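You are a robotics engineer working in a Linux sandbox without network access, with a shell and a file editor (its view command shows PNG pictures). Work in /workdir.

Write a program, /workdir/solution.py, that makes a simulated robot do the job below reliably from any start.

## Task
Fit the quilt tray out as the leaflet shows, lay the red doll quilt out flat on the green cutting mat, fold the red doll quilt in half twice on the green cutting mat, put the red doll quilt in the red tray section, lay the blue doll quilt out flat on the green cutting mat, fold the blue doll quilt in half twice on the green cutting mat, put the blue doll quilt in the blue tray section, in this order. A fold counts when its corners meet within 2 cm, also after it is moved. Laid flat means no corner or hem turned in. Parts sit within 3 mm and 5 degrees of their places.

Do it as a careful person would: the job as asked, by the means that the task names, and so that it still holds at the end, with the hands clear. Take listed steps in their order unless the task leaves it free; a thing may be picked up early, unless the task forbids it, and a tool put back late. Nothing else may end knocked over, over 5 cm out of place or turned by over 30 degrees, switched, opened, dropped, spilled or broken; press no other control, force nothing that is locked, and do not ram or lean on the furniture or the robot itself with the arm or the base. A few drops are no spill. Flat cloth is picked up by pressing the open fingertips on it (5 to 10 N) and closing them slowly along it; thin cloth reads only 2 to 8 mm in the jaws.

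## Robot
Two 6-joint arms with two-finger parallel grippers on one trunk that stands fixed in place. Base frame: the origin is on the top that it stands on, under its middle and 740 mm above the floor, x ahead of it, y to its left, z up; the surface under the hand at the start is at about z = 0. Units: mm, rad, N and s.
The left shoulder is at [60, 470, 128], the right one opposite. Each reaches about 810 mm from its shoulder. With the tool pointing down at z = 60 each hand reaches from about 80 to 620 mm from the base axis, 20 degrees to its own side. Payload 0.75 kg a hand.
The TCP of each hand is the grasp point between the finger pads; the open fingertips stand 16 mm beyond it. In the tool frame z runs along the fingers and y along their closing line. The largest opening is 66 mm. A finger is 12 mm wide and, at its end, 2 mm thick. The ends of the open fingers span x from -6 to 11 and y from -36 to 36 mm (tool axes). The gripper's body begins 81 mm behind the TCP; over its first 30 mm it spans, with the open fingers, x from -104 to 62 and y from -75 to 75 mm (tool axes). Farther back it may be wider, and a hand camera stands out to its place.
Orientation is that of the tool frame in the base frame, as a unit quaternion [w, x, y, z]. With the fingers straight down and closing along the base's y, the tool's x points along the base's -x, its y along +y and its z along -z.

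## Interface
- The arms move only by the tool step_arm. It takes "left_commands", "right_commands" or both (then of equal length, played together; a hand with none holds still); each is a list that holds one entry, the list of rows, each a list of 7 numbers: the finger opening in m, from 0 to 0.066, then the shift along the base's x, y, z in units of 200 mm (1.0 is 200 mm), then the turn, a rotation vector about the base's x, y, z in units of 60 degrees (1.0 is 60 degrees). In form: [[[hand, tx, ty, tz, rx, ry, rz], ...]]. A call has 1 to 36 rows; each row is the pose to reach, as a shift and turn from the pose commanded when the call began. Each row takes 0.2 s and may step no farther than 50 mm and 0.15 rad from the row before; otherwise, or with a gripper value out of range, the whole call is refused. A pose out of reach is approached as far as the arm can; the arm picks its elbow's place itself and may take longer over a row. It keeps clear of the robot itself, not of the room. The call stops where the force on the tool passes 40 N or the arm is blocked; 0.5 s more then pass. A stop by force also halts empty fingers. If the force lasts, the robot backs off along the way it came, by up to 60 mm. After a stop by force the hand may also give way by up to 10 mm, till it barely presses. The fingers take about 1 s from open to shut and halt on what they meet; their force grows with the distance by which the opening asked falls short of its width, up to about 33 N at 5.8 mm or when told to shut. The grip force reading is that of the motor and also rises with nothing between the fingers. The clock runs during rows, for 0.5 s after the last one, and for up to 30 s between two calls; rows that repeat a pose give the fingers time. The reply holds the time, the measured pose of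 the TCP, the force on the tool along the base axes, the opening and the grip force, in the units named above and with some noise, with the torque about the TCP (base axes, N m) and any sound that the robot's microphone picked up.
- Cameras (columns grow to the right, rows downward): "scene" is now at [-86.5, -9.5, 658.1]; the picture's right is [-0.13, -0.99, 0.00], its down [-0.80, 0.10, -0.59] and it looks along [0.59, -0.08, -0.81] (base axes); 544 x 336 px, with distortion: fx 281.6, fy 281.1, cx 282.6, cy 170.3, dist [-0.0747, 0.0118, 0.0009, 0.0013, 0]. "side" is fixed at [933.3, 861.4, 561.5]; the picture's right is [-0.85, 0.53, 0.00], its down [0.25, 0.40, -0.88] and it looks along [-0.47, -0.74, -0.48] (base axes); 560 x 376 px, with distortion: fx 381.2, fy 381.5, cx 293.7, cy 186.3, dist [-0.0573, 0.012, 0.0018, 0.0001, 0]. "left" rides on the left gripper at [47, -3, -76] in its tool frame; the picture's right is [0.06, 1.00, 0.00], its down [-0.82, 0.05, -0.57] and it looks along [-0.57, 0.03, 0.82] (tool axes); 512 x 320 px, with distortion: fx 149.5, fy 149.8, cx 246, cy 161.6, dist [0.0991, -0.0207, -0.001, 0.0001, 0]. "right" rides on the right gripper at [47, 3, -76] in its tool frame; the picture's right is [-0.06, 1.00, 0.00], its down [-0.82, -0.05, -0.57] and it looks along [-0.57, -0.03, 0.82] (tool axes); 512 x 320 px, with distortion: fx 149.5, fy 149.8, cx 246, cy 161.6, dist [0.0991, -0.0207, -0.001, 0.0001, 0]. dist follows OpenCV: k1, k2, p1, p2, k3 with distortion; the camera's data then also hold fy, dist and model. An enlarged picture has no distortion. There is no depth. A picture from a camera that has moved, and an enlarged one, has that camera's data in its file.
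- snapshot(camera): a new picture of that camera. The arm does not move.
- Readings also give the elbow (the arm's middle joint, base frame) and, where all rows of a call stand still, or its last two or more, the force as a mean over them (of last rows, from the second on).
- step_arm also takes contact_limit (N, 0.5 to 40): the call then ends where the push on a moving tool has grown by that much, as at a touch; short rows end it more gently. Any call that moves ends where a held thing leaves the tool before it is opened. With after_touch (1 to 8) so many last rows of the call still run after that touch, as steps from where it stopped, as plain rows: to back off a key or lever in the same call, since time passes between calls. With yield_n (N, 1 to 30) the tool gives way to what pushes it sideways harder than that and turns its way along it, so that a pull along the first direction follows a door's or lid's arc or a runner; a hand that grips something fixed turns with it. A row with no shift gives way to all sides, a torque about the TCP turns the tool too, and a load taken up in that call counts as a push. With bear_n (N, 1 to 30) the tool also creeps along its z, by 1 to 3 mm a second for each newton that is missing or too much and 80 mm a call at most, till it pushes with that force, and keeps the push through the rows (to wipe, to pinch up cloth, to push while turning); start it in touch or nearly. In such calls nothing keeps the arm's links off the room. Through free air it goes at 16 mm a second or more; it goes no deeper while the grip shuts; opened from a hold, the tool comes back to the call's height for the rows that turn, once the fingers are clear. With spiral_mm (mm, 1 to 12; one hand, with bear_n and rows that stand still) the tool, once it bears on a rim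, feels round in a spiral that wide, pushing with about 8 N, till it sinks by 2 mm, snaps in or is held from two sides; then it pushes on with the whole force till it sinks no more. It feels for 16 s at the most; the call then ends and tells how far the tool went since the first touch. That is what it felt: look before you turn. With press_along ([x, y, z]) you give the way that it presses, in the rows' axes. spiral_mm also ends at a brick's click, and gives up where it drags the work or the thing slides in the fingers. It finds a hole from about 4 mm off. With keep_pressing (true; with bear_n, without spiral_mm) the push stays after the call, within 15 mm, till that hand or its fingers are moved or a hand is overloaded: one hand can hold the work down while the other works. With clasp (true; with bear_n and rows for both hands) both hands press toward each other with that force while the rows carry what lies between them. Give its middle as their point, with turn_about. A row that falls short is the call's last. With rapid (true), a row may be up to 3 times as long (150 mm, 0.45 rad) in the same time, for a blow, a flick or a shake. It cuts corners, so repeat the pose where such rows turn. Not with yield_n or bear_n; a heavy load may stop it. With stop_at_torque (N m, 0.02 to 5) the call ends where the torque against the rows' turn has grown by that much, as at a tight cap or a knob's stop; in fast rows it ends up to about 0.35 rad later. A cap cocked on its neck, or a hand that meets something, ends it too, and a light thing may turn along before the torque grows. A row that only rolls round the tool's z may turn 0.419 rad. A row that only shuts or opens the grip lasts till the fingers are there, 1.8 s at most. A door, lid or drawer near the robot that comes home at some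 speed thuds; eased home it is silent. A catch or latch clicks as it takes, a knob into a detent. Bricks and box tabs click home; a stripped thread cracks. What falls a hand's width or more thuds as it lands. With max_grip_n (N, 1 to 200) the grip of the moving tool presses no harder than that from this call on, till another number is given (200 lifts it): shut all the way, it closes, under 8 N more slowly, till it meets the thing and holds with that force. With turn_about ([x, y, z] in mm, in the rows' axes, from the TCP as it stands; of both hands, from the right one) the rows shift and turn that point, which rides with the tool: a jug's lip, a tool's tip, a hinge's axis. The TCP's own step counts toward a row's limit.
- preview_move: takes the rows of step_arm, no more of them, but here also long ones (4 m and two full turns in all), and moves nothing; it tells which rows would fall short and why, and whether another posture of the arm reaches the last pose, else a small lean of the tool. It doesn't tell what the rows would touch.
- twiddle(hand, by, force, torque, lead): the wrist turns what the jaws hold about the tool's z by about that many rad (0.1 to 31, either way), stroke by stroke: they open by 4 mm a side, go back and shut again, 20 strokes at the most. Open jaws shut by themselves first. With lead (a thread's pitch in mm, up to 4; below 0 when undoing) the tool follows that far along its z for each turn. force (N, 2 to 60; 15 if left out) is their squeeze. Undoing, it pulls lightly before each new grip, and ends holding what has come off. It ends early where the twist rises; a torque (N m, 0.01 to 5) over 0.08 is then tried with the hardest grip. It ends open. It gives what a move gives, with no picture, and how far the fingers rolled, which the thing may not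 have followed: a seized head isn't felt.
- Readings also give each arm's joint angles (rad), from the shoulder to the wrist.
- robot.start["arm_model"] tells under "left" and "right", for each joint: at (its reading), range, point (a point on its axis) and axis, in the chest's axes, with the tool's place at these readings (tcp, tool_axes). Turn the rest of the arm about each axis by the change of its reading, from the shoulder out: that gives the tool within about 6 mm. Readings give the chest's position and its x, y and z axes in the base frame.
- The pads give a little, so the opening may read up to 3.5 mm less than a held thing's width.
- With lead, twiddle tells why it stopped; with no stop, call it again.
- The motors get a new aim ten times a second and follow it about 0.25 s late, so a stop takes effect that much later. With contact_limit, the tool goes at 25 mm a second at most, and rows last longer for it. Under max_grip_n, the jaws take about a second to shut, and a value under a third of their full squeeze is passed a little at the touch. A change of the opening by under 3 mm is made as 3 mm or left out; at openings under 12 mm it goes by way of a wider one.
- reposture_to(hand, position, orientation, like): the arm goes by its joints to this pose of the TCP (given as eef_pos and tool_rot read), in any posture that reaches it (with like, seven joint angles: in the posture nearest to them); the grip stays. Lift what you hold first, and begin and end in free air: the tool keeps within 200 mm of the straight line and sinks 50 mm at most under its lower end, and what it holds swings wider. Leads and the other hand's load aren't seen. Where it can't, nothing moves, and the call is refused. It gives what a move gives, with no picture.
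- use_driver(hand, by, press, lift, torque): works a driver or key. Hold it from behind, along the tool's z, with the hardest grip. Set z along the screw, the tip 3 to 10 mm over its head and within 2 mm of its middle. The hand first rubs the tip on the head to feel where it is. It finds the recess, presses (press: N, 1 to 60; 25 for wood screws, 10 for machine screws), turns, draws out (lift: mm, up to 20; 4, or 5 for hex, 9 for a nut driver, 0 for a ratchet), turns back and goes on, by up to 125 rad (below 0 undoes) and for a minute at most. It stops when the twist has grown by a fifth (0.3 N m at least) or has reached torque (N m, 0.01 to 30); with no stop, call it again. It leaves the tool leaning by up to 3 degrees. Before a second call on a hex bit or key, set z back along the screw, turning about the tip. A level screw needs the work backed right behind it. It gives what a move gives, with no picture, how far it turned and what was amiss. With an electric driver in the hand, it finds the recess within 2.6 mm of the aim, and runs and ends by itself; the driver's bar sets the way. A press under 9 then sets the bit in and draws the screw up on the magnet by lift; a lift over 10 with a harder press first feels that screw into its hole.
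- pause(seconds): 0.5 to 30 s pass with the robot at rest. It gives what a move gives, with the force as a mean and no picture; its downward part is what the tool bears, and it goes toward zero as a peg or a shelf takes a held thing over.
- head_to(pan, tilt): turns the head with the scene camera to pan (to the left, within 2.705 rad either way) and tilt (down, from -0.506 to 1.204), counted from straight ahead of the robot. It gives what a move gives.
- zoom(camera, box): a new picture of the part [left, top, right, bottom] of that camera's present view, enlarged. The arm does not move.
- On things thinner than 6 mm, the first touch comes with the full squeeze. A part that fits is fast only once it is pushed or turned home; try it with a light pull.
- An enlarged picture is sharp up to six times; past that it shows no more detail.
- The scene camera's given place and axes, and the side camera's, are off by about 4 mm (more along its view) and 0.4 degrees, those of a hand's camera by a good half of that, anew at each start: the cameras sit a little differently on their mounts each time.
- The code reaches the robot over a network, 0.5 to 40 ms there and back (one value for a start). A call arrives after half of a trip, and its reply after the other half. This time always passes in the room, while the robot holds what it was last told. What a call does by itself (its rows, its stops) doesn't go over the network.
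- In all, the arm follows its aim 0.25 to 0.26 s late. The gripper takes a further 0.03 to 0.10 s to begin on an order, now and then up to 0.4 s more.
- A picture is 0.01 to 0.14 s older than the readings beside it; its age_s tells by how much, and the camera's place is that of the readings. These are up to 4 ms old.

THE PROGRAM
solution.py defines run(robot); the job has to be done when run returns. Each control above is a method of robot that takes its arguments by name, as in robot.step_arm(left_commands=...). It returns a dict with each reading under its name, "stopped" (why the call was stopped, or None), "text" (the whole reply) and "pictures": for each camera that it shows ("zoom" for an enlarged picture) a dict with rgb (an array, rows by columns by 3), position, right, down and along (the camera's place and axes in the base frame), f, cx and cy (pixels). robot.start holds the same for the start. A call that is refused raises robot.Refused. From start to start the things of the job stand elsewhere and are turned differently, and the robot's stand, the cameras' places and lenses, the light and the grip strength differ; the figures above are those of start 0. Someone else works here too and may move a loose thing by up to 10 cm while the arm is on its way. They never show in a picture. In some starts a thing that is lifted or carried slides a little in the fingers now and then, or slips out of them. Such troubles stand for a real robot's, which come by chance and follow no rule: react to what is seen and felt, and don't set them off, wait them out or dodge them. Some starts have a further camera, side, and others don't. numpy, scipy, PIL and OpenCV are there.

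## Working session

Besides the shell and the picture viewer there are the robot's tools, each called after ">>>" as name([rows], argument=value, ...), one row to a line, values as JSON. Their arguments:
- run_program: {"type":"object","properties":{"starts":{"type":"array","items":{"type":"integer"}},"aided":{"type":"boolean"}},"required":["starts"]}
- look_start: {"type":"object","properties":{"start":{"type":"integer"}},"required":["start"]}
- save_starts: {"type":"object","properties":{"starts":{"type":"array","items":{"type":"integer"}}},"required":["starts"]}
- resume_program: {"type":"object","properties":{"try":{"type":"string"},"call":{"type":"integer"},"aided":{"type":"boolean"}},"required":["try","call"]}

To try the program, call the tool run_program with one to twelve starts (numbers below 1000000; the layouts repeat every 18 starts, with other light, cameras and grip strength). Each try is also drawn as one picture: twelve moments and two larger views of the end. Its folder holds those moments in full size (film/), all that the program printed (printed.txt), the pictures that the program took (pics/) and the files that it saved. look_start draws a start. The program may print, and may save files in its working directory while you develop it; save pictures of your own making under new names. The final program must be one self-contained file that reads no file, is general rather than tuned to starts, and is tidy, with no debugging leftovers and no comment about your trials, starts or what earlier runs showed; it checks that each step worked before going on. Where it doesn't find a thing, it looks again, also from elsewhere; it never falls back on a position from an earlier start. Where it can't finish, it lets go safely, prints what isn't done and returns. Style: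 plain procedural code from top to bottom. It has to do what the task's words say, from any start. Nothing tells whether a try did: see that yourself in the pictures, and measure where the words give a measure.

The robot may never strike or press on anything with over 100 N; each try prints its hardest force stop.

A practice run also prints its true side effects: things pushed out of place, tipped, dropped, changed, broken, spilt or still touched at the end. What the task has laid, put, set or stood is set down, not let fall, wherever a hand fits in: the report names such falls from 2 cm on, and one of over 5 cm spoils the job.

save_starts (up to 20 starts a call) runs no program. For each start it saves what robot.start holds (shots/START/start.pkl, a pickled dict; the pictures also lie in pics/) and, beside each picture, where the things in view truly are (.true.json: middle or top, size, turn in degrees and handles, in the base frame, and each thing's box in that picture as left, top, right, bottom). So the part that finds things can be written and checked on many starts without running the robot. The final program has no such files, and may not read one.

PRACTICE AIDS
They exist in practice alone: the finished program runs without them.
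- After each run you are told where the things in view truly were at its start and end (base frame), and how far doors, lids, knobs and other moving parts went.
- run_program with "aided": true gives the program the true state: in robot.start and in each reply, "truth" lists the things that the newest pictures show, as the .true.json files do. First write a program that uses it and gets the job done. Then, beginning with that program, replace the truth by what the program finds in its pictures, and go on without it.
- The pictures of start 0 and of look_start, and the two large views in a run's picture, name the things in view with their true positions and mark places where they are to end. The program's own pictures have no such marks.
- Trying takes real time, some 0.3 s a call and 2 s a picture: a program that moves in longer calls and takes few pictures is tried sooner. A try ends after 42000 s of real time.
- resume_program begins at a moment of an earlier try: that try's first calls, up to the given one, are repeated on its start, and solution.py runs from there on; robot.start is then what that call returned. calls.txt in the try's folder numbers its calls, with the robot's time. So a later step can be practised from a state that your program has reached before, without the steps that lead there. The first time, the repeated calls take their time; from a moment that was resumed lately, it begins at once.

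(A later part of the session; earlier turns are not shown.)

View /workdir/runs/069_start94/film.png

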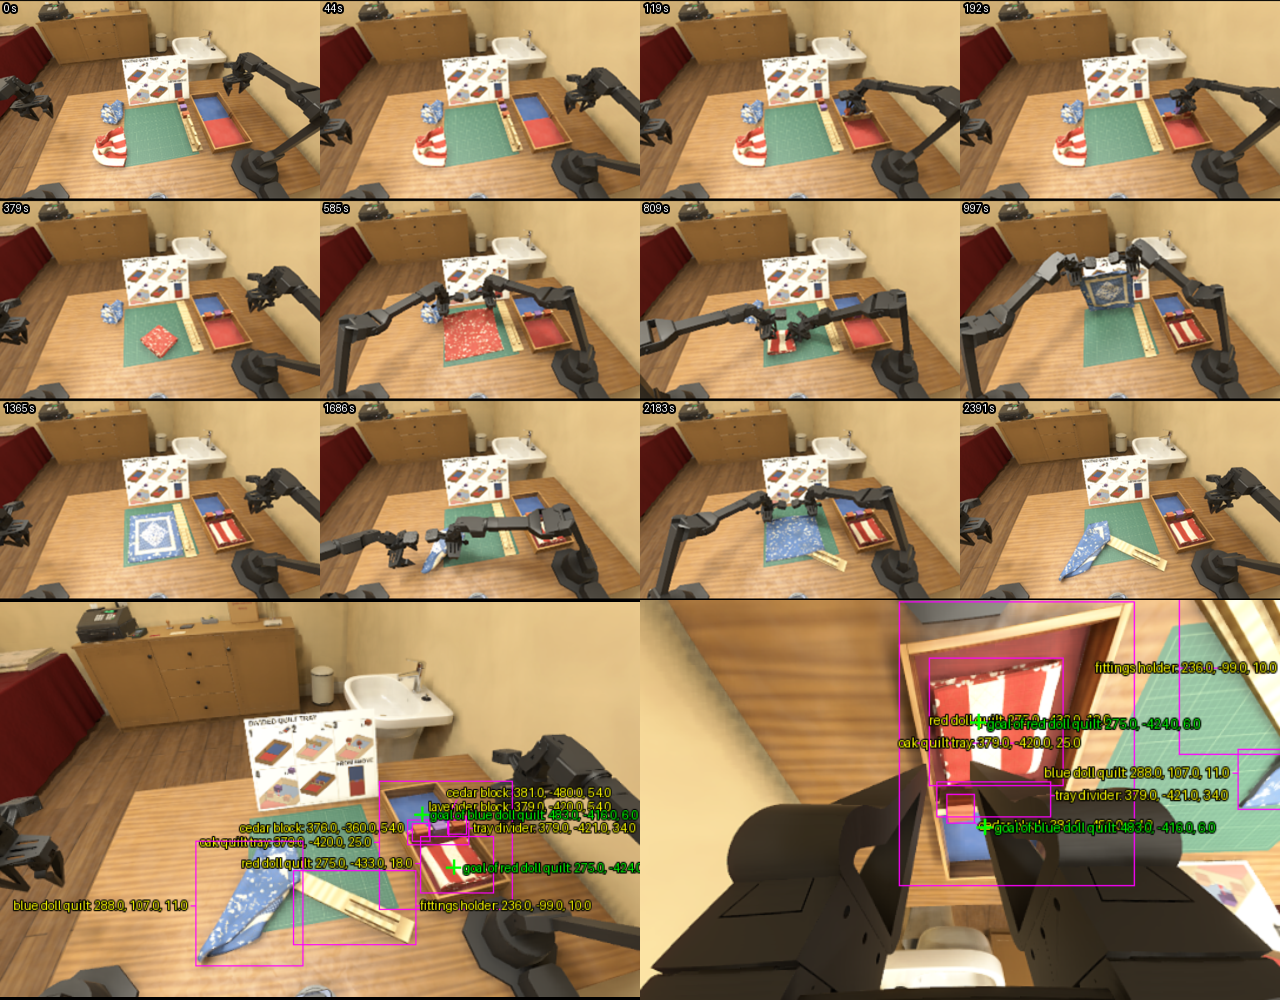

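```bash
cd /workdir && ls && cmp solution.py tmp/final_069.py && wc -l src/*.py && ls runs | tail -15
```

```text
an1.py
an2.py
an3.py
an4.py
an5.py
an6.py
an7.py
an8.py
an9.py
build.sh
cam.py
cols.py
cols2.py
dims.py
exp
fric.py
fric2.py
fric3.py
ik.py
kin.py
lag.py
lib.py
lu.py
maps.py
matfit.py
mk.sh
mkresume.py
mock.py
mont.py
pics
runs
shots
show.py
shows.py
solution.py
src
stages.py
start0
summ.py
tfit.py
tfit2.py
tips.py
tmp
var.sh
   79 src/00_head.py
  220 src/10_arm.py
  274 src/20_camera.py
  219 src/30_shapes.py
  317 src/40_fit.py
  185 src/50_see_cloth.py
  393 src/60_flatten.py
  184 src/70_fold.py
   99 src/80_stow.py
   36 src/90_main.py
 2006 total
066_start81
067_start81
068_start81
069_start100
069_start89
069_start90
069_start91
069_start92
069_start93
069_start94
069_start95
069_start96
069_start97
069_start98
069_start99
```

```bash
cd /workdir && cat src/60_flatten.py
```

```text
# ---------------------------------------------------------------- holding cloth

BITE, INSET = 26.0, 20.0
GRIPPER_BODY = np.array([(x, y, z) for x in (-104, 62) for y in (-75, 75) for z in (-97, -140)], float)


def biting(pose, inward, opening, rise):
    """The pose whose inner fingertip is at a pose's place, and higher than the outer one by a rise."""
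    lean = np.arcsin(rise / max(opening, 11 + 1.3 * rise))
    return pose + np.r_[-inward * opening / 2 * np.cos(lean), opening / 2 * np.sin(lean), 0, inward * lean]


def press_on(poses, force, check=True):
    """Brings hands down on a quilt and presses; with check, only if the quilt is still where it was seen."""
    move({hand: [raised(where(hand), max(0, 100 - where(hand)[2])), raised(pose, 100), raised(pose, 35)]
          for hand, pose in poses.items()})
    if check and quilt_has_moved():
        return False
    move({hand: raised(pose, 9) for hand, pose in poses.items()}, step=12, rest=1)
    hold_still(poses, rows=7, bear_n=force, press_along=DOWN)
    return True


def rows_with(openings, hand, poses):
    """The rows through poses, with an opening of its own for each."""
    return [[width / 1000, *row[1:]] for width, row in zip(openings[1:], rows_along(hand, poses))]


def shut_along(ways, openings):
    """Shuts the fingers through openings while the hands go through as many poses."""
    commands = {hand + "_commands": [rows_with(openings, hand, way)] for hand, way in ways.items()}
    state["opening"].update({hand: 0.0 for hand in ways})
    if call("step_arm", **commands)["stopped"] or max(gap(hand) for hand in ways) > 18:
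        hold_still(ways)


def press_open(grasps, opening, rise, force):
    """Presses the open fingertips on cloth; tells whether it was still there.

    A grasp is the pose of the shut fingers and the way into the cloth. The finger on that
    side will stay in its place; with no such way, both fingers move.
    """
    starts = {hand: biting(*grasp, opening, rise) for hand, grasp in grasps.items()}
    state["opening"].update({hand: opening for hand in grasps})
    there = press_on(starts, force)
    state["landed"] = {hand: where(hand) - starts[hand] for hand in grasps}
    return there


def close_on(grasps, opening, rise):
    openings = np.r_[np.linspace(opening, 0, int(opening / 6) + 1), 0]
    shut_along({hand: [biting(*grasp, width, rise) + state["landed"][hand] for width in openings]
                for hand, grasp in grasps.items()}, openings)


def pinch(grasps, opening, press=5.0):
    """Picks flat cloth up; gives the hands that hold some."""
    if not press_open(grasps, opening, 0.0, press):
        return []
    close_on(grasps, opening, 0.0)
    return holding(grasps)


def holding(hands):
    return [hand for hand in hands if gap(hand) > THINNEST]


def draw_back(hands):
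    move({hand: where(hand) - np.r_[60 * tool_axes(where(hand))[:, 2], 0, 0, 0] for hand in hands}, step=15)


def let_go(hands, opening=24.0):
    """Opens the fingers a little and draws them out backward."""
    grip(hands, opening, rows=2)
    draw_back(hands)


def beside(hand, tip, other):
    """A grasp pose that closes about square to the line to the other hand and keeps clear of it; or None."""
    line = bearing(other - tip)
    line = outward(hand, tip) + wrap(line - outward(hand, tip))
    choices = [(lean, twist) for lean in np.arange(0, 0.8, 0.04) for twist in np.arange(-0.75, 0.8, 0.15)]
    for lean, twist in sorted(choices, key=lambda choice: choice[0] + 2 * abs(choice[1])):
        pose = np.r_[tip, 0, line + twist, heading(line + twist) * lean]
        bulk = ((GRIPPER_BODY @ tool_axes(pose).T)[:, :2] @ heading(line)).max()
        if wrist_distance(hand, pose) < WRIST_REACH and bulk < np.linalg.norm(other - tip) / 2 - 12:
            return pose
    return None


def hem_grasps(left, right, inward):
    """The two hands' grasps at the ends of a hem, or None where they can't get there."""
    along = unit(left - right)
    tips = {"left": left - INSET * along + BITE * inward, "right": right + INSET * along + BITE * inward}
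    grasps = {}
    for hand, other in zip(HANDS, HANDS[::-1]):
        pose = beside(hand, tips[hand], tips[other])
        if pose is None:
            return None
        closing = heading(pose[3] + np.pi / 2)
        grasps[hand] = pose, closing * np.sign(closing @ inward)
    return grasps


def facing(left, right, height, tilt=0.0):
    """The poses of hands that hold a hem between two points; tilt leans them away from the robot."""
    line, poses = bearing(left - right), {}
    inward = np.clip((245 - np.linalg.norm(left - right)) / 230, 0, 0.75)
    for hand, tip, yaw in (("left", left, line - np.pi), ("right", right, line)):
        poses[hand] = np.r_[tip, height, yaw, heading(yaw) * inward + tilt * heading(line - np.pi / 2)]
    return poses


def carry(stations, **options):
    return move({hand: [poses[hand] for poses in stations] for hand in HANDS}, **options)


def span():
    return np.linalg.norm(where("left")[:3] - where("right")[:3])


def slide(corners, layers, goal, turn):
    """Presses on a quilt and slides it over the mat: its middle to a goal, turning on the way.

    A flat one swings out to the left, so that its corners clear the holder.
    """
    (away, leftward), middle = axes_of(corners), corners.mean(0)
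    if layers == 1:
        points = {hand: middle + SIDE[hand] * 100 * (away + leftward) for hand in HANDS}
        yaw, height, opening, swing = bearing(away) - np.pi / 4, 0.0, 40.0, 20.0
    elif layers == 2:
        points = {"left": corners[2] - 55 * away - 42 * leftward, "right": corners[3] + 55 * away - 65 * leftward}
        yaw, height, opening, swing = bearing(away), 8.0, 40.0, 0.0
    else:
        points = {"left": middle}
        yaw, height, opening, swing = bearing(away) - np.pi, 22.0, 60.0, 0.0

    def pose(hand, share, z):
        pivot = middle + share * (goal - middle) + [0, swing * np.sin(np.pi * share)]
        point = at_height(pivot + turned(points[hand] - middle, share * turn), z)
        return reaching(hand, point, yaw + share * turn, reach=578)

    state["opening"].update({hand: opening for hand in points})
    if press_on({hand: pose(hand, 0, height) for hand in points}, 4.0):
        move({hand: [pose(hand, share, where(hand)[2]) for share in np.linspace(0, 1, 9)[1:]] for hand in points},
             step=12, rest=1, bear_n=4.0, press_along=DOWN)
        move({hand: raised(where(hand), 50) for hand in points}, step=15)


# ---------------------------------------------------------------- laying a quilt out flat

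def stretch():
    """Takes the hands apart until the hem between them is straight."""
    widest = LONG_SIDE - 2 * INSET
    while span() < widest - 6:
        before, along = span(), np.r_[unit(where("left")[:3] - where("right")[:3]), 0, 0, 0]
        stride = min(10, (widest - before) / 2)
        stopped = move({hand: where(hand) + SIDE[hand] * stride * along for hand in HANDS}, step=5)
        if stopped or span() - before < 0.9 * stride:
            move({hand: where(hand) - SIDE[hand] * 6 * along for hand in HANDS}, step=5)
            return


def lift_hem(held):
    """Tells whether both hands lift a hem; where only one does, it lays the quilt down again."""
    move({hand: raised(where(hand), 70) for hand in HANDS}, step=20)
    empty = [hand for hand in HANDS if hand not in holding(held)]
    if empty:
        let_go(empty, WIDE_OPEN)
        park(empty)
    if len(empty) == 1:
        draw_out(HANDS[1 - HANDS.index(empty[0])])
    return not empty


def lay_by_hem(grasps):
    """Hangs a quilt from both hands and draws it out on the mat toward the robot."""
    if not lift_hem(pinch(grasps, BITE + 12)):
        return
    mat_x, middle = state["mat"][0], state["mat"][1] + 28

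    def station(x, z, tilt=0.4):
        return facing(np.array([x, middle + width / 2]), np.array([x, middle - width / 2]), z, tilt)

    width = min(span(), LONG_SIDE - 2 * INSET)
    carry([station(mat_x + 50, 250, 0.2), station(mat_x + 110, 330)])
    stretch()
    width = min(span(), LONG_SIDE - 2 * INSET)
    far = mat_x + 165
    if width > SHORT_SIDE - 2 * INSET - 14:
        depth = SHORT_SIDE if width > (SHORT_SIDE + LONG_SIDE) / 2 - 2 * INSET else LONG_SIDE
        drop, near = depth - BITE - 2, mat_x - 162 + BITE
        carry([station(far, drop + 25)], rest=3)
        way = [(far, drop + 18), (far - 40, drop - 8), (far - 110, drop - 30)]
    else:
        drop, near = SHORT_SIDE - BITE, mat_x - MAT_HALF
        carry([station(far, 350)], rest=3)
        way = [(far - 55, drop), (far - 130, drop - 30)]
    way += [(far + share * (near - far), z)
            for share, z in ((0.63, 0.72 * drop), (0.85, 0.4 * drop), (0.96, 30), (1, 12))]
    carry([station(x, z) for x, z in way], step=25, rest=1)
    state["let go at"] = np.array([near, middle])
    let_go(HANDS)


def draw_out(hand):
    """Hangs a quilt from one hand and draws it out slantwise, so that a corner trails."""
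    far, near = ((110, -45), (-190, 240)) if hand == "left" else ((110, 70), (-190, -60))
    far, near = state["mat"][:2] + far, state["mat"][:2] + near
    yaw = where(hand)[3] + outward(hand, far) - outward(hand, where(hand))
    lifted = reaching(hand, at_height(where(hand), max(where(hand)[2], 240)), where(hand)[3],
                      np.hypot(*where(hand)[4:]))
    move({hand: [lifted, reaching(hand, at_height(far, 395), yaw, 0.5, reach=FULL_REACH)]}, rest=3)
    way = ((0.1, 350), (0.3, 290), (0.6, 200), (0.85, 100), (0.96, 35), (1, 14))
    move({hand: [reaching(hand, at_height(far + share * (near - far), z), yaw, 0.45, reach=FULL_REACH)
                 for share, z in way]}, step=28, rest=1)
    state["let go at"] = near
    let_go([hand], 40.0)


def outline_tips(outline):
    """The outline's sharp outer corners: their indices, and for every point how square it turns there."""
    before, after = outline - np.roll(outline, 14, 0), np.roll(outline, -14, 0) - outline
    turn = wrap(np.arctan2(*after.T[::-1]) - np.arctan2(*before.T[::-1]))
    tips = np.flatnonzero((turn > 0.7) & (turn == ndimage.maximum_filter1d(turn, 25, mode="wrap")))
    return tips, np.exp(-((turn - 1.5) / 0.5) ** 2)


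def hem_end(outline, tips, start, way):
    """Where the outline, followed from a tip, meets the next tip or stops being about straight."""
    order = (start + way * np.arange(min(len(outline) // 2, 175))) % len(outline)
    points, end = outline[order], start
    for count in range(15, len(order)):
        normal = turned(unit(points[count] - points[2]), np.pi / 2)
        if abs((points[2:count] - points[2]) @ normal).max() < 4 + 0.09 * count:
            end = order[count]
            if end in tips:
                break
    return end


def freshness(point):
    """Low near the places where the quilt was last held or where a grasp has come to nothing."""
    tried = sum(np.exp(-(np.linalg.norm(point - place) / 40) ** 2) for place in state["tried"])
    return np.linalg.norm(point - state.get("let go at", point)) / 300 - 0.6 * tried


def best_hem(outline):
    """The grasps for the likeliest hem that runs from a true corner, roughly across the robot; or None."""
    tips, square = outline_tips(outline)
    best = (-np.inf, None)
    for tip in tips[square[tips] > 0.3]:
        for way in (1, -1):
            end = hem_end(outline, tips, tip, way)
            chord = (outline[end] - outline[tip]) * way
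            length = np.linalg.norm(chord)
            if not 150 < length < LONG_SIDE + 20 or abs(chord[1]) < 0.55 * length:
                continue
            left, right = sorted((outline[tip], outline[end]), key=lambda point: -point[1])
            grasps = hem_grasps(left, right, turned(unit(chord), np.pi / 2))
            score = length / 200 + 0.5 * (square[tip] + square[end]) + 2 * freshness((left + right) / 2)
            if grasps and score > best[0]:
                best = (score, grasps)
    return best[1]


def lay_by_corner(outline):
    """Picks a quilt up by its likeliest corner and draws it out."""
    tips, square = outline_tips(outline)
    choices = []
    for index in [*tips, *range(0, len(outline), 25)]:
        around = outline[(index + np.array([-14, 14])) % len(outline)]
        point = outline[index] + 28 * turned(unit(around[1] - around[0]), np.pi / 2)
        for hand in HANDS:
            pose = reaching(hand, at_height(point, 0), outward(hand, point))
            score = square[index] + freshness(point) - np.hypot(*pose[4:]) + 0.3 * SIDE[hand] - point[0] / 600
            choices.append((score, hand, pose))
    _, hand, pose = max(choices, key=lambda choice: choice[0])
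    state["tried"].append(pose[:2])
    if pinch({hand: (pose, np.zeros(2))}, 48.0, press=6.0):
        move({hand: raised(where(hand), 70)}, step=20)
    if holding([hand]):
        draw_out(hand)
    else:
        let_go([hand], WIDE_OPEN)


def flat_corners(outline, leeway):
    """The corners of a quilt that lies flat and all on the mat, or None."""
    corners = four_corners(outline)
    short, long = np.sort(side_lengths(corners).reshape(2, 2).min(0)) + leeway
    flat = short > SHORT_SIDE - 7 and long > LONG_SIDE - 8 and roughness(outline, corners) < 9 + leeway
    return corners if flat and abs(on_mat(corners)).max() < MAT_HALF - 2 else None


def tray_dyes(cells, z):
    """Where fabric shows on a level grid of points in the tray's axes."""
    points = placed(state["tray"], at_height(cells, z))
    camera = zoom("scene", points.reshape(-1, 3))
    smooth = cv2.GaussianBlur(camera["rgb"].astype(np.float32), (0, 0), 0.8)
    return dyes(tones(sample(smooth, project(camera, points))) - camera["mat colour"])


def quilt_at_tray(colour):
    """A point on a quilt in or behind the tray, with room for the fingers; or None."""
    park()
    find_tray()
    cells = np.stack(np.mgrid[-210:280:2.0, -320:100:2.0], -1)
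    seen, (along, across) = tray_dyes(cells, 30.0), np.moveaxis(cells, -1, 0)
    printed = ndimage.binary_opening(seen["cream"] & ~seen["blue"] & (abs(along - 12) > 48))
    printed &= ndimage.binary_dilation(seen[colour], iterations=3)
    free = (abs(abs(along) - 105) < 45) & (abs(across) < 55) | (across < -150) | (along > 245)
    density = ndimage.gaussian_filter(printed.astype(float), 12) * free
    if density.max() < 0.012:
        return None
    return placed(state["tray"], at_height(cells.reshape(-1, 2)[np.argmax(density)], 55.0))


def fetch_from_tray(colour):
    """Takes a quilt that lies in or behind the tray back to the mat; tells whether one was seen there."""
    point = quilt_at_tray(colour)
    if point is None:
        return False
    state["opening"]["right"] = 48.0
    press_on({"right": reaching("right", point, outward("right", point))}, 6.0, check=False)
    hold_still(["right"], rows=20, bear_n=6.0, press_along=DOWN)
    shut_along({"right": [where("right")] * 9}, np.linspace(48, 0, 9))
    now = where("right")
    move({"right": [reaching("right", at_height(now, z), now[3], lean) for z, lean in ((200, 0), (390, 0.5))]}, step=20)
    if holding(["right"]):
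        draw_out("right")
    else:
        grip(["right"], WIDE_OPEN)
    return True


def seek_quilt(colour):
    """A quilt's outline on the table; where it isn't seen, it is sought at the tray and with the head turned."""
    outline = quilt_outline(colour)
    for _ in range(3):
        if outline is None and fetch_from_tray(colour):
            outline = quilt_outline(colour)
    pan, tilt = state["readings"]["head pan, tilt"]
    for turn in (0.3, -0.3):
        if outline is None:
            turn_head(pan + turn, tilt)
            outline = quilt_outline(colour)
            turn_head(pan, tilt)
    if outline is None:
        raise Unfinished(f"the {colour} quilt was not found")
    return outline


def move_aside(colour):
    """Carries a quilt off to the left if it lies where the other one is to be laid out; tells whether it lay there."""
    camera = state["last look"][0]
    mask, (ahead, aside) = quilt_mask(camera, colour), np.moveaxis(on_mat(table_cells()), -1, 0)
    if (mask & (ahead < 125) & (aside < 175)).sum() * CELL ** 2 < 1500:
        return False
    state["last look"] = camera, colour, mask
    room = ndimage.distance_transform_edt(mask)
    point, goal = table_cells().reshape(-1, 2)[np.argmax(room)], state["mat"][:2] + [110, 350]
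    if pinch({"left": (reaching("left", at_height(point, 0), outward("left", point)), np.zeros(2))}, 48.0, press=6.0):
        way = ((point, 280), (goal, 280), (goal, 40))
        move({"left": [reaching("left", at_height(place, z), outward("left", place)) for place, z in way]}, step=25)
    let_go(["left"], WIDE_OPEN)
    return True


def lay_flat(colour):
    """Lays a quilt out flat on the mat, with a long side toward the robot; gives its corners.

    A slight kink that outlasts many hangings is let pass, and a long spell of them is broken by a corner lift.
    """
    state["tried"] = []
    for tries in range(50):
        outline = seek_quilt(colour)
        if colour == "red" and move_aside("blue"):
            continue
        corners = flat_corners(outline, np.clip(tries - 8, 0, 4))
        if corners is None:
            grasps = best_hem(outline)
            if grasps and tries % 15 < 14:
                lay_by_hem(grasps)
            else:
                lay_by_corner(outline)
        elif side_lengths(corners)[::2].sum() > side_lengths(corners)[1::2].sum():
            slide(corners, 1, state["mat"][:2] + [-24, 22], np.pi / 2 - bearing(axes_of(corners)[0]))
        else:
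            return corners
    raise Unfinished(f"the {colour} quilt could not be laid flat")
```

```bash
cd /workdir && ls runs/069_start94 && ls runs/069_start94/pics | grep -v json | head -300 | tr '\n' ' ' && cat runs/069_start94/printed.txt && wc -l runs/069_start94/calls.txt && head -c 1500 runs/069_start94/calls.txt
```

```text
calls.txt
film
film.png
pics
printed.txt
solution.py
000_left.png 000_right.png 000_scene.png 000_side.png 002_scene.png 003_zoom.png 005_left.png 008_left.png 010_left.png 013_left.png 015_left.png 018_left.png 022_right.png 024_right.png 027_right.png 029_right.png 032_right.png 034_right.png 037_zoom.png 038_scene.png 039_zoom.png 040_zoom.png 043_zoom.png 051_zoom.png 052_zoom.png 053_right.png 059_zoom.png 060_zoom.png 066_zoom.png 067_zoom.png 074_zoom.png 075_zoom.png 076_zoom.png 079_zoom.png 086_zoom.png 087_zoom.png 089_right.png 094_zoom.png 095_zoom.png 096_right.png 1010_zoom.png 1011_zoom.png 1013_zoom.png 101_zoom.png 1025_zoom.png 1027_zoom.png 102_zoom.png 1034_zoom.png 1036_zoom.png 103_right.png 1048_zoom.png 1050_zoom.png 1062_zoom.png 1064_zoom.png 1076_zoom.png 1078_zoom.png 1090_zoom.png 1092_zoom.png 1105_zoom.png 1107_zoom.png 110_zoom.png 1119_zoom.png 111_zoom.png 1121_zoom.png 112_zoom.png 1133_zoom.png 1135_zoom.png 1147_zoom.png 1149_zoom.png 115_zoom.png 1162_zoom.png 1164_zoom.png 1176_zoom.png 1178_zoom.png 1188_zoom.png 1189_zoom.png 1191_zoom.png 1198_zoom.png 1199_zoom.png 1201_zoom.png 1212_zoom.png 1213_zoom.png 1215_zoom.png 1229_zoom.png 122_zoom.png 1231_zoom.png 123_zoom.png 1241_zoom.png 1242_zoom.png 1244_zoom.png 124_right.png 129_zoom.png 130_zoom.png 131_right.png 138_zoom.png 139_zoom.png 140_zoom.png 142_zoom.png 149_zoom.png 150_zoom.png 151_right.png 155_zoom.png 156_zoom.png 157_right.png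 164_zoom.png 165_zoom.png 167_zoom.png 168_zoom.png 169_zoom.png 172_zoom.png 184_zoom.png 185_zoom.png 187_zoom.png 204_zoom.png 206_zoom.png 220_zoom.png 221_zoom.png 222_zoom.png 223_zoom.png 225_zoom.png 233_zoom.png 241_zoom.png 242_zoom.png 243_zoom.png 245_zoom.png 251_zoom.png 254_zoom.png 259_zoom.png 267_zoom.png 268_zoom.png 270_zoom.png 285_zoom.png 287_zoom.png 303_zoom.png 305_zoom.png 319_zoom.png 321_zoom.png 332_zoom.png 333_zoom.png 335_zoom.png 351_zoom.png 353_zoom.png 366_zoom.png 368_zoom.png 381_zoom.png 382_zoom.png 383_zoom.png 384_zoom.png 386_zoom.png 394_zoom.png 401_zoom.png 402_zoom.png 403_zoom.png 405_zoom.png 418_zoom.png 420_zoom.png 435_zoom.png 436_zoom.png 437_zoom.png 438_zoom.png 440_zoom.png 447_zoom.png 455_zoom.png 456_zoom.png 457_zoom.png 459_zoom.png 465_zoom.png 467_zoom.png 472_zoom.png 480_zoom.png 481_zoom.png 483_zoom.png 489_zoom.png 491_zoom.png 504_zoom.png 506_zoom.png 511_zoom.png 512_zoom.png 513_zoom.png 514_zoom.png 515_zoom.png 517_zoom.png 524_zoom.png 525_zoom.png 528_zoom.png 538_zoom.png 539_zoom.png 541_zoom.png 555_zoom.png 557_zoom.png 565_zoom.png 568_zoom.png 581_zoom.png 582_zoom.png 584_zoom.png 601_zoom.png 603_zoom.png 616_zoom.png 617_zoom.png 619_zoom.png 635_zoom.png 637_zoom.png 651_zoom.png 652_zoom.png 654_zoom.png 664_zoom.png 665_zoom.png 667_zoom.png 682_zoom.png 684_zoom.png 698_zoom.png 700_zoom.png 715_zoom.png 717_zoom.png 731_zoom.png 733_zoom.png 744_zoom.png 745_zoom.png 747_zoom.png 760_zoom.png 762_zoom.png 777_zoom.png 779_zoom.png 792_zoom.png 793_zoom.png 795_zoom.png 811_zoom.png 814_zoom.png 828_zoom.png 830_zoom.png 843_zoom.png 844_zoom.png 846_zoom.png 857_zoom.png 858_zoom.png 860_zoom.png 870_zoom.png 871_zoom.png 873_zoom.png 890_zoom.png 892_zoom.png 905_zoom.png 906_zoom.png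 908_zoom.png 918_zoom.png 919_zoom.png 921_zoom.png 935_zoom.png 937_zoom.png 947_zoom.png 948_zoom.png 950_zoom.png 963_zoom.png 966_zoom.png 976_zoom.png 977_zoom.png 979_zoom.png 994_zoom.png 996_zoom.png Stopped: the blue quilt could not be laid flat. Not done: fold and put away the blue quilt.
1178 runs/069_start94/calls.txt
1 1.6 s step_arm
2 1.6 s snapshot
3 1.6 s zoom
4 5.1 s step_arm
5 5.2 s snapshot
6 7.8 s step_arm
7 7.8 s snapshot
8 10.6 s step_arm
9 10.7 s snapshot
10 14.5 s step_arm
11 14.5 s snapshot
12 17.4 s step_arm
13 17.4 s snapshot
14 19.8 s step_arm
15 19.9 s snapshot
16 23.3 s step_arm
17 26.1 s step_arm
18 26.1 s snapshot
19 28.9 s step_arm
20 28.9 s snapshot
21 31.8 s step_arm
22 31.8 s snapshot
23 35.6 s step_arm
24 35.6 s snapshot
25 38.5 s step_arm
26 38.5 s snapshot
27 40.9 s step_arm
28 41.0 s snapshot
29 44.2 s step_arm
30 44.2 s zoom
31 44.6 s snapshot
32 45.3 s zoom
33 45.6 s zoom
34 52.8 s step_arm
35 52.8 s zoom
36 55.6 s step_arm
37 58.3 s step_arm
38 60.7 s step_arm
39 62.0 s step_arm
40 66.3 s step_arm
41 66.3 s zoom
42 66.4 s zoom
43 66.5 s snapshot
44 67.6 s step_arm
45 70.4 s step_arm
46 73.1 s step_arm
47 75.9 s step_arm
48 75.9 s zoom
49 76.0 s zoom
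50 78.8 s step_arm
51 81.5 s step_arm
52 84.2 s step_arm
53 84.3 s zoom
54 84.3 s zoom
55 89.2 s step_arm
56 92.5 s step_arm
57 93.7 s step_arm
58 94.6 s step_arm
59 96.5 s step_arm
60 96.5 s zoom
61 96.8 s zoom
62 96.9 s zoom
63 99.5 s step_arm
64 99.6 s zoom
65 102.3 s step_arm
66 105.1 s step_arm
67 107.0 s step_arm
68 108.3 s step_arm
69 110.5 s step_arm
70 110.5 s zoom
71 110.8 s zoom
72 110.8 s snapshot
73 113.6 s step_arm
74 116.4 s step_arm
75 119.1 s step_arm
76 119.1 s zoom
77 119.4 s zoom
78 119.5 s snapshot
79 122.3 s step_arm
80 125.1 s step_arm
81 127.8 s step_arm
82 127.8 s zoom
83 128.1 s zoom
84 1
```

```bash
cd /workdir && cat src/50_see_cloth.py src/70_fold.py
```

```text
# ---------------------------------------------------------------- seeing the quilts

CELL, PRINT_CELL = 1.5, 0.5
SHORT_SIDE, LONG_SIDE, LAYER = 275.0, 298.0, 7.0
CORNER_PATCH, MIDDLE_PATCH = (-2, 62), (-45, 45)


def table_limits():
    return state["mat"][:2] + [-290, -340], state["mat"][:2] + [420, 580]


def table_cells():
    low, high = table_limits()
    return np.stack(np.meshgrid(np.arange(low[0], high[0], CELL), np.arange(low[1], high[1], CELL), indexing="ij"), -1)


def filled(points):
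    """The table's cells inside the hull of plane points."""
    mask = np.zeros(table_cells().shape[:2], np.uint8)
    corners = np.round((points - table_limits()[0]) / CELL).astype(np.int32)[:, ::-1]
    return cv2.fillConvexPoly(mask, cv2.convexHull(np.ascontiguousarray(corners)), 1) > 0


def dyes(tone):
    """Where tones are those of red fabric, of blue fabric and of the cream print on both."""
    magenta, warm, bright = np.moveaxis(tone, -1, 0)
    return {"red": (magenta > 0.65) & (warm > 0.55),
            "blue": (magenta > 0.3) & (warm < -0.05) & (bright > -1.3),
            "cream": (magenta > 0.15) & (warm - 0.6 * bright < 0.3) & (bright > -0.5)}


def fabrics(camera):
    """The table's tones, where they may be fabric of any kind, and where surely red or blue fabric."""
    smooth = cv2.GaussianBlur(from_above(camera, *table_limits(), 0.0, CELL).astype(np.float32), (0, 0), 0.8)
    tone = tones(smooth) - camera["mat colour"]
    dyed = dyes(tone)
    covered = (tone[..., 0] > 0.27) & (tone[..., 2] > -0.9) & (abs(on_mat(table_cells())).max(-1) < MAT_HALF - 5)
    return tone, dyed.pop("cream") | dyed["red"] | dyed["blue"] | covered, dyed


def quilt_mask(camera, colour):
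    """The table's cells behind a quilt; whatever looks as it did in the backdrop is left out."""
    tone, fabric, dyed = fabrics(camera)
    if "fixtures" in state:
        fabric &= ~(state["fixtures"] & (abs(tone - state["backdrop"]).max(-1) < 0.2))
    tray = extent(TRAY, state["tray"], 4)
    fabric &= ~filled(on_plane(camera["position"], tray - camera["position"]))
    fabric = ndimage.binary_opening(ndimage.binary_closing(fabric, iterations=2), iterations=3) & fabric
    dyed = {name: ndimage.binary_opening(mask & fabric, iterations=2) for name, mask in dyed.items()}
    away = {name: ndimage.distance_transform_edt(~mask) * CELL if mask.any() else np.inf for name, mask in dyed.items()}
    own = fabric & (away[colour] <= np.minimum(np.minimum(away["red"], away["blue"]), 70))
    labels, count = ndimage.label(ndimage.binary_fill_holes(ndimage.binary_closing(own, iterations=3)))
    votes = np.bincount(labels[dyed[colour]], minlength=count + 1)
    votes[0] = votes[labels[-8]] = 0
    return (labels == np.argmax(votes)) & (votes.max() * CELL ** 2 > 1500)


def table_view():
    return zoom("scene", at_height(np.array(np.meshgrid(*np.transpose(table_limits()))).T.reshape(-1, 2), 0.0))


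def note_backdrop():
    """Records what on the table looks like fabric, but is no quilt."""
    camera = table_view()
    state["backdrop"], fabric, _ = fabrics(camera)
    quilts = ndimage.binary_dilation(quilt_mask(camera, "red") | quilt_mask(camera, "blue"), iterations=3)
    state["fixtures"] = ndimage.binary_dilation(fabric & ~quilts, iterations=3) & ~quilts


def outline_of(camera, mask, thickness):
    """The outline of a slab that hides those cells: anticlockwise, in steps of 2 mm."""
    shrink = 1 - thickness / camera["position"][2]
    foot = (camera["position"][:2] - table_limits()[0]) / CELL * (1 - shrink)
    top = cv2.warpAffine(mask.astype(np.float32), np.c_[np.eye(2) * shrink, foot[::-1]], mask.shape[::-1]) > 0.5
    slab = mask & top if (mask & top).sum() > 500 else mask
    contours, _ = cv2.findContours(slab.astype(np.uint8), cv2.RETR_EXTERNAL, cv2.CHAIN_APPROX_NONE)
    points = max(contours, key=len)[:, 0, ::-1] * CELL + table_limits()[0]
    points = ndimage.gaussian_filter1d(points, 1.0, axis=0, mode="wrap")
    points = points if cv2.contourArea(points.astype(np.float32), oriented=True) > 0 else points[::-1]
    way = np.r_[0, np.cumsum(np.linalg.norm(np.diff(points, axis=0), axis=1))]
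    return np.stack([np.interp(np.arange(0, way[-1], 2.0), way, column) for column in points.T], 1)


def quilt_outline(colour, thickness=LAYER):
    """Looks for a quilt on the mat, then all over the table; gives its outline, or None."""
    park()
    view = square_around(state["mat"] + [-10, 25, 0], MAT_HALF + 45)
    camera = zoom("scene", view)
    mask = quilt_mask(camera, colour)
    if not mask.any() or (ndimage.binary_dilation(mask, iterations=3) & ~filled(view[:, :2])).any():
        camera = table_view()
        mask = quilt_mask(camera, colour)
    state["last look"] = camera, colour, mask
    return outline_of(camera, mask, thickness) if mask.any() else None


def quilt_has_moved():
    """Whether the quilt that was last looked at shows somewhere else now; the hands may hide some of it."""
    before, colour, mask = state["last look"]
    camera = zoom("scene", square_around(table_cells()[mask].mean(0), 230))
    known = ndimage.binary_dilation(mask | fabrics(before)[2][colour] | state["fixtures"], iterations=5)
    new = ndimage.binary_opening(quilt_mask(camera, colour) & fabrics(camera)[2][colour] & ~known, iterations=2)
    return new.sum() * CELL ** 2 > 400


def line_through(points):
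    """A point on the straight line that fits points, and its direction, which is theirs."""
    fit = cv2.fitLine(points.astype(np.float32), cv2.DIST_HUBER, 1.0, 0.01, 0.01)[:, 0].astype(float)
    return fit[2:], fit[:2] * np.sign(fit[:2] @ (points[-1] - points[0]))


def crossing(first, second):
    return first[0] + first[1] * np.linalg.lstsq(np.c_[first[1], -second[1]], second[0] - first[0], rcond=None)[0][0]


def four_corners(outline):
    """The corners of the four-sided figure that fits an outline, anticlockwise from the near right one."""
    middle, _, angle = cv2.minAreaRect(outline.astype(np.float32))
    own = turned(outline - middle, -wrap(np.radians(angle), np.pi / 2))
    ends = [np.argmax(own @ way) for way in ((-1, -1), (1, -1), (1, 1), (-1, 1))]
    sides = [np.roll(outline, -start, 0)[:max((end - start) % len(outline), 12)] for start, end in loop(ends)]
    lines = [line_through(side[len(side) // 12:-(len(side) // 12)]) for side in sides]
    return np.array([crossing(lines[index - 1], lines[index]) for index in range(4)])


def side_lengths(corners):
    return np.linalg.norm(np.roll(corners, -1, 0) - corners, axis=1)


def roughness(outline, corners):
    """How far an outline and a figure's sides part at the most."""
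    sides = np.vstack([np.linspace(start, end, 150) for start, end in loop(list(corners))])
    apart = np.linalg.norm(outline[:, None] - sides, axis=2)
    return max(apart.min(0).max(), apart.min(1).max())


def axes_of(corners):
    """The ways from a quilt's near edge to its far one, and from its right edge to its left one."""
    near_right, far_right, far_left, near_left = corners
    away = unit(far_right + far_left - near_right - near_left)
    return np.array([away, turned(away, np.pi / 2)])


def print_at(camera, place, axes, z, reach):
    """The fine print and stitching on a level square, which reaches from and to so far along two axes from a place.

    Lines along those axes are toned down, since they look alike all the way.
    """
    steps = np.arange(*reach, PRINT_CELL)
    places = place + np.stack(np.meshgrid(steps, steps, indexing="ij"), -1) @ axes
    light = np.log(sample(camera["rgb"][..., 1].astype(np.float32), project(camera, at_height(places, z))) + 20)
    fine = cv2.GaussianBlur(light, (0, 0), 0.7 / PRINT_CELL) - cv2.GaussianBlur(light, (0, 0), 3.0 / PRINT_CELL)
    fine = np.tanh(fine / 0.08)
    for axis in (0, 1):
        fine -= 0.7 * ndimage.gaussian_filter1d(fine, 11.0 / PRINT_CELL, axis=axis)
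    return fine


def find_print(camera, known, guess, axes, z, reach):
    """Where the place of a known print lies now, near a guess; None if that print isn't on top there."""
    best, margin = (0.28, None), 28
    for turn in np.linspace(-0.2, 0.2, 17):
        around = print_at(camera, guess, turned(axes, turn), z, np.add(reach, (-margin, margin)))
        match = cv2.matchTemplate(around, known, cv2.TM_CCOEFF_NORMED)
        if match.max() > best[0]:
            shift = np.array(np.unravel_index(match.argmax(), match.shape)) * PRINT_CELL - margin
            best = (match.max(), guess + shift @ turned(axes, turn))
    return best[1]


def corner_view(corner, hems):
    park()
    return zoom("scene", square_around(corner + np.mean(CORNER_PATCH) * hems.sum(0), 68, 2 * LAYER))


def corner_print(corner, hems):
    """The print beside a flat quilt's corner, from which the hems run those ways."""
    return print_at(corner_view(corner, hems), corner, hems, LAYER, CORNER_PATCH)


def corner_offset(known, lower, hems, z):
    """How far a corner with a known print lies from the one under it, along its hems; endless if it isn't seen."""
    upper = find_print(corner_view(lower, hems), known, lower, hems, z, CORNER_PATCH)
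    return np.full(2, np.inf) if upper is None else hems @ (upper - lower)

# ---------------------------------------------------------------- folding

HEM_BITE, HEM_INSET, END_BITE, END_INSET = 40.0, 22.0, 32.0, 60.0
# The fingers stop so far short of the lower hem, since the cloth that they hold unrolls when they let go.
HEM_SHORT = {"left": 32.5, "right": 33.0}
# The upper layer ends up inside the second fold and creeps out at both ends, so it is laid to the right.
HEM_ASIDE = 8.6
# How far the upper left, upper right and topmost corner creep till the quilt lies in the tray.
CREEP = np.array([[3.3, -21.6], [-1.6, -6.0], [-1.4, 0.6]])
# The way over of the strip's end: share of the way, and height as a share of it.
ARC = ((0.03, 0.09), (0.12, 0.22), (0.3, 0.35), (0.5, 0.39), (0.7, 0.33), (0.88, 0.19), (0.97, 0.08), (1, 0))
# Where on the mat a quilt of two and of four layers is worked on, and the bearing of its far end there.
WORK_PLACE = {2: ((-22, 46), 0.61), 4: ((-70, 100), np.pi / 2)}


def lower_corners(colour, guess):
    """The left and right end of a hem that lies on the mat near a guess, while the rest is held up.

    None where it isn't seen whole, as with a corner tucked under.
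    """
    hem, away = guess.mean(0), turned(unit(guess[0] - guess[1]), -np.pi / 2)
    camera = zoom("scene", square_around(hem + 40 * away, 190))
    depth = (table_cells() - hem) @ away
    mask = largest(quilt_mask(camera, colour) & (depth < 90))
    if mask.sum() * CELL ** 2 < 6000:
        return None
    outline = outline_of(camera, largest(mask & (depth < np.percentile(depth[mask], 5) + 65)), LAYER)
    ends = turned(four_corners(turned(outline, -bearing(away))), bearing(away))[[3, 0]]
    blunt = np.linalg.norm(outline[:, None] - ends, axis=2).min(0).max()
    wider = np.linalg.norm(ends[0] - ends[1]) - np.linalg.norm(guess[0] - guess[1])
    return ends if max(blunt, abs(wider)) < 10.5 else None


def let_fall_toward(away):
    """Opens both hands while their lower fingers stay in place, and draws them out."""
    commands, openings = {}, np.linspace(0, 36, 8)
    for hand in HANDS:
        closing = tool_axes(where(hand))[:, 1]
        closing = closing * np.sign(closing[:2] @ away)
        poses = [where(hand) + np.r_[closing * width / 2, 0, 0, 0] for width in openings]
        commands[hand + "_commands"] = [rows_with(openings, hand, poses)]
        state["opening"][hand] = openings[-1]
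    call("step_arm", **commands)
    draw_back(HANDS)


def fold_by_hem(colour, corners):
    """Hangs a flat quilt from its near hem, lays its lower half down away from the robot and the upper half back on it.

    Gives the left and right end of the lower hem, or None where that failed.
    """
    (away, leftward), near = axes_of(corners), dict(zip(HANDS, corners[[3, 0]]))
    held = pinch({hand: (np.r_[near[hand] + HEM_BITE * away - SIDE[hand] * HEM_INSET * leftward, 0,
                               bearing(-SIDE[hand] * leftward), 0, 0], away) for hand in HANDS}, HEM_BITE + 12)
    insets, width = [(where(hand)[:2] - near[hand]) @ leftward for hand in HANDS], span()
    if not lift_hem(held):
        return None
    drop, half = SHORT_SIDE - HEM_BITE - 2, SHORT_SIDE / 2 - HEM_BITE - 2
    hem = state["mat"][:2] + [-85 - SHORT_SIDE / 4, 20]

    def station(x, z, tilt):
        return facing(hem + [x, width / 2], hem + [x, -width / 2], z, tilt)

    carry([station(10, 200, 0), station(-7, drop + 25, -0.2)], rest=3)
    way = ((23, drop - 8, -0.3), (85, drop - 30, -0.3), (130, 0.68 * drop, -0.3), (SHORT_SIDE / 2 + 18, half + 8, -0.2))
    carry([station(*place) for place in way], step=22)
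    guess = hem + np.array([[0, LONG_SIDE / 2], [0, -LONG_SIDE / 2]])
    seen = lower_corners(colour, guess)
    lower = guess if seen is None else seen
    leftward = unit(lower[0] - lower[1])
    away = turned(leftward, -np.pi / 2)
    ends = [end + (inset - HEM_ASIDE) * leftward + HEM_SHORT[hand] * away
            for hand, end, inset in zip(HANDS, lower, insets)]
    way = ((1.0, 0.95, 0), (0.55, 0.8, 0.2), (0.22, 0.55, 0.3), (0.07, 0.3, 0.71))
    carry([facing(*(ends + share * half * away), height * half, tilt) for share, height, tilt in way], step=15)
    for _ in range(2):
        carry([facing(*ends, 20.0, 0.7)], step=5, rest=1)
    kept = len(holding(HANDS)) == 2
    let_fall_toward(away)
    state["let go at"] = hem + SHORT_SIDE * away
    return seen if kept else None


def folded_corners(colour, layers):
    """The corners of a neatly folded quilt's outline, or None; its near end is the one toward the robot's right."""
    outline = quilt_outline(colour, 8 + 4 * layers)
    if outline is None:
        return None
    along = (WORK_PLACE[2][1] + WORK_PLACE[4][1]) / 2
    corners = turned(four_corners(turned(outline, -along)), along)
    depth, width = side_lengths(corners).reshape(2, 2).mean(0)
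    least, most = (SHORT_SIDE - 15, LONG_SIDE + 24) if layers == 2 else (120, 178)
    return corners if least < depth < most and 120 < width < 170 and roughness(outline, corners) < 18 else None


def come_down_on(colour, layers, press):
    """Slides a folded quilt to its work place and presses on it there; gives its corners, or None if it isn't neat."""
    place, along = WORK_PLACE[layers]
    for _ in range(6):
        corners = folded_corners(colour, layers)
        if corners is None:
            break
        goal, turn = state["mat"][:2] + place, along - bearing(axes_of(corners)[0])
        if np.linalg.norm(goal - corners.mean(0)) > 20 or abs(turn) > 0.15:
            slide(corners, layers, goal, turn)
        elif press(corners):
            return corners
    return None


def tilted(point, away, tilt):
    """The left hand's pose that closes along a way and tilts along it; it leans aside as its reach needs."""
    for aside in np.arange(0, 0.9, 0.03):
        pose = np.r_[point, bearing(away) - np.pi / 2, tilt * away + aside * turned(away, -np.pi / 2)]
        if wrist_distance("left", pose) < WRIST_REACH:
            break
    return pose


def end_grasp(corners):
    away, leftward = axes_of(corners)
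    scoop = tilted(at_height(corners[2] - END_INSET * leftward - END_BITE * away, 0), away, -0.45)
    return {"left": (scoop + np.r_[0, 0, 0, 0, 0.45 * away], -away)}


def press_far_end(corners):
    return press_open(end_grasp(corners), END_BITE + 15, 10.0, 4.5)


def fold_by_end(colour, corners):
    """Scoops up the once folded quilt's far end, on which the left hand presses, and lays it on the near end.

    Gives the lower corner at the open side, or None where that failed.
    """
    away, leftward = axes_of(corners)
    close_on(end_grasp(corners), END_BITE + 15, 10.0)
    if gap("left") < 3.5:
        let_go(["left"], 40.0)
        return None
    start = where("left")[:3]
    inset = (corners[2] - start[:2]) @ leftward
    short = END_BITE if gap("left") > 5.5 else END_BITE - 11

    def arc(corner):
        end = at_height(corner - inset * leftward + short * away, 27.0)
        return [tilted(start + share * (end - start) + height * np.linalg.norm(end - start) * UP, away,
                       np.interp(share, (0, 0.3, 1), (-0.45, 0, 0.35))) for share, height in ARC]

    move({"left": arc(corners[3])[:4]}, step=20)
    seen = lower_corners(colour, corners[[3, 0]])
    lower = corners[3] if seen is None else seen[0]
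    way = arc(lower)
    move({"left": [*way[4:-1], raised(way[-1], 9)]}, step=20)
    for _ in range(2):
        move({"left": way[-1]}, step=4, rest=1)
    kept = holding(["left"])
    let_go(["left"], 26.0)
    return lower if kept else None


def corner_spread(left, right, end=None):
    """How far apart the four corners will end at the most, from their offsets after the first and the second fold."""
    top = np.zeros(2) if end is None else 0.75 * end[::-1] + CREEP[2]
    return pdist([np.zeros(2), right + CREEP[1], top + left + CREEP[0], top]).max()


def fold_twice(colour, corners, limit):
    """Folds a flat quilt in half twice; tells whether its corners will stay within a limit of each other."""
    away, leftward = axes_of(corners)
    prints = [corner_print(corners[3], np.array([away, -leftward])),
              corner_print(corners[0], np.array([away, leftward]))]
    far_print = corner_print(corners[2], np.array([-leftward, -away]))
    lower = fold_by_hem(colour, corners)
    if lower is None:
        return False
    leftward = unit(lower[0] - lower[1])
    offsets = [corner_offset(known, end, np.array([turned(leftward, -np.pi / 2), -SIDE[hand] * leftward]), 2 * LAYER)
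               for hand, known, end in zip(HANDS, prints, lower)]
    corners = come_down_on(colour, 2, press_far_end) if corner_spread(*offsets) < limit else None
    lower = None if corners is None else fold_by_end(colour, corners)
    if lower is None:
        return False
    return corner_spread(*offsets, corner_offset(far_print, lower, axes_of(corners) * [[1], [-1]], 3 * LAYER)) < limit
```

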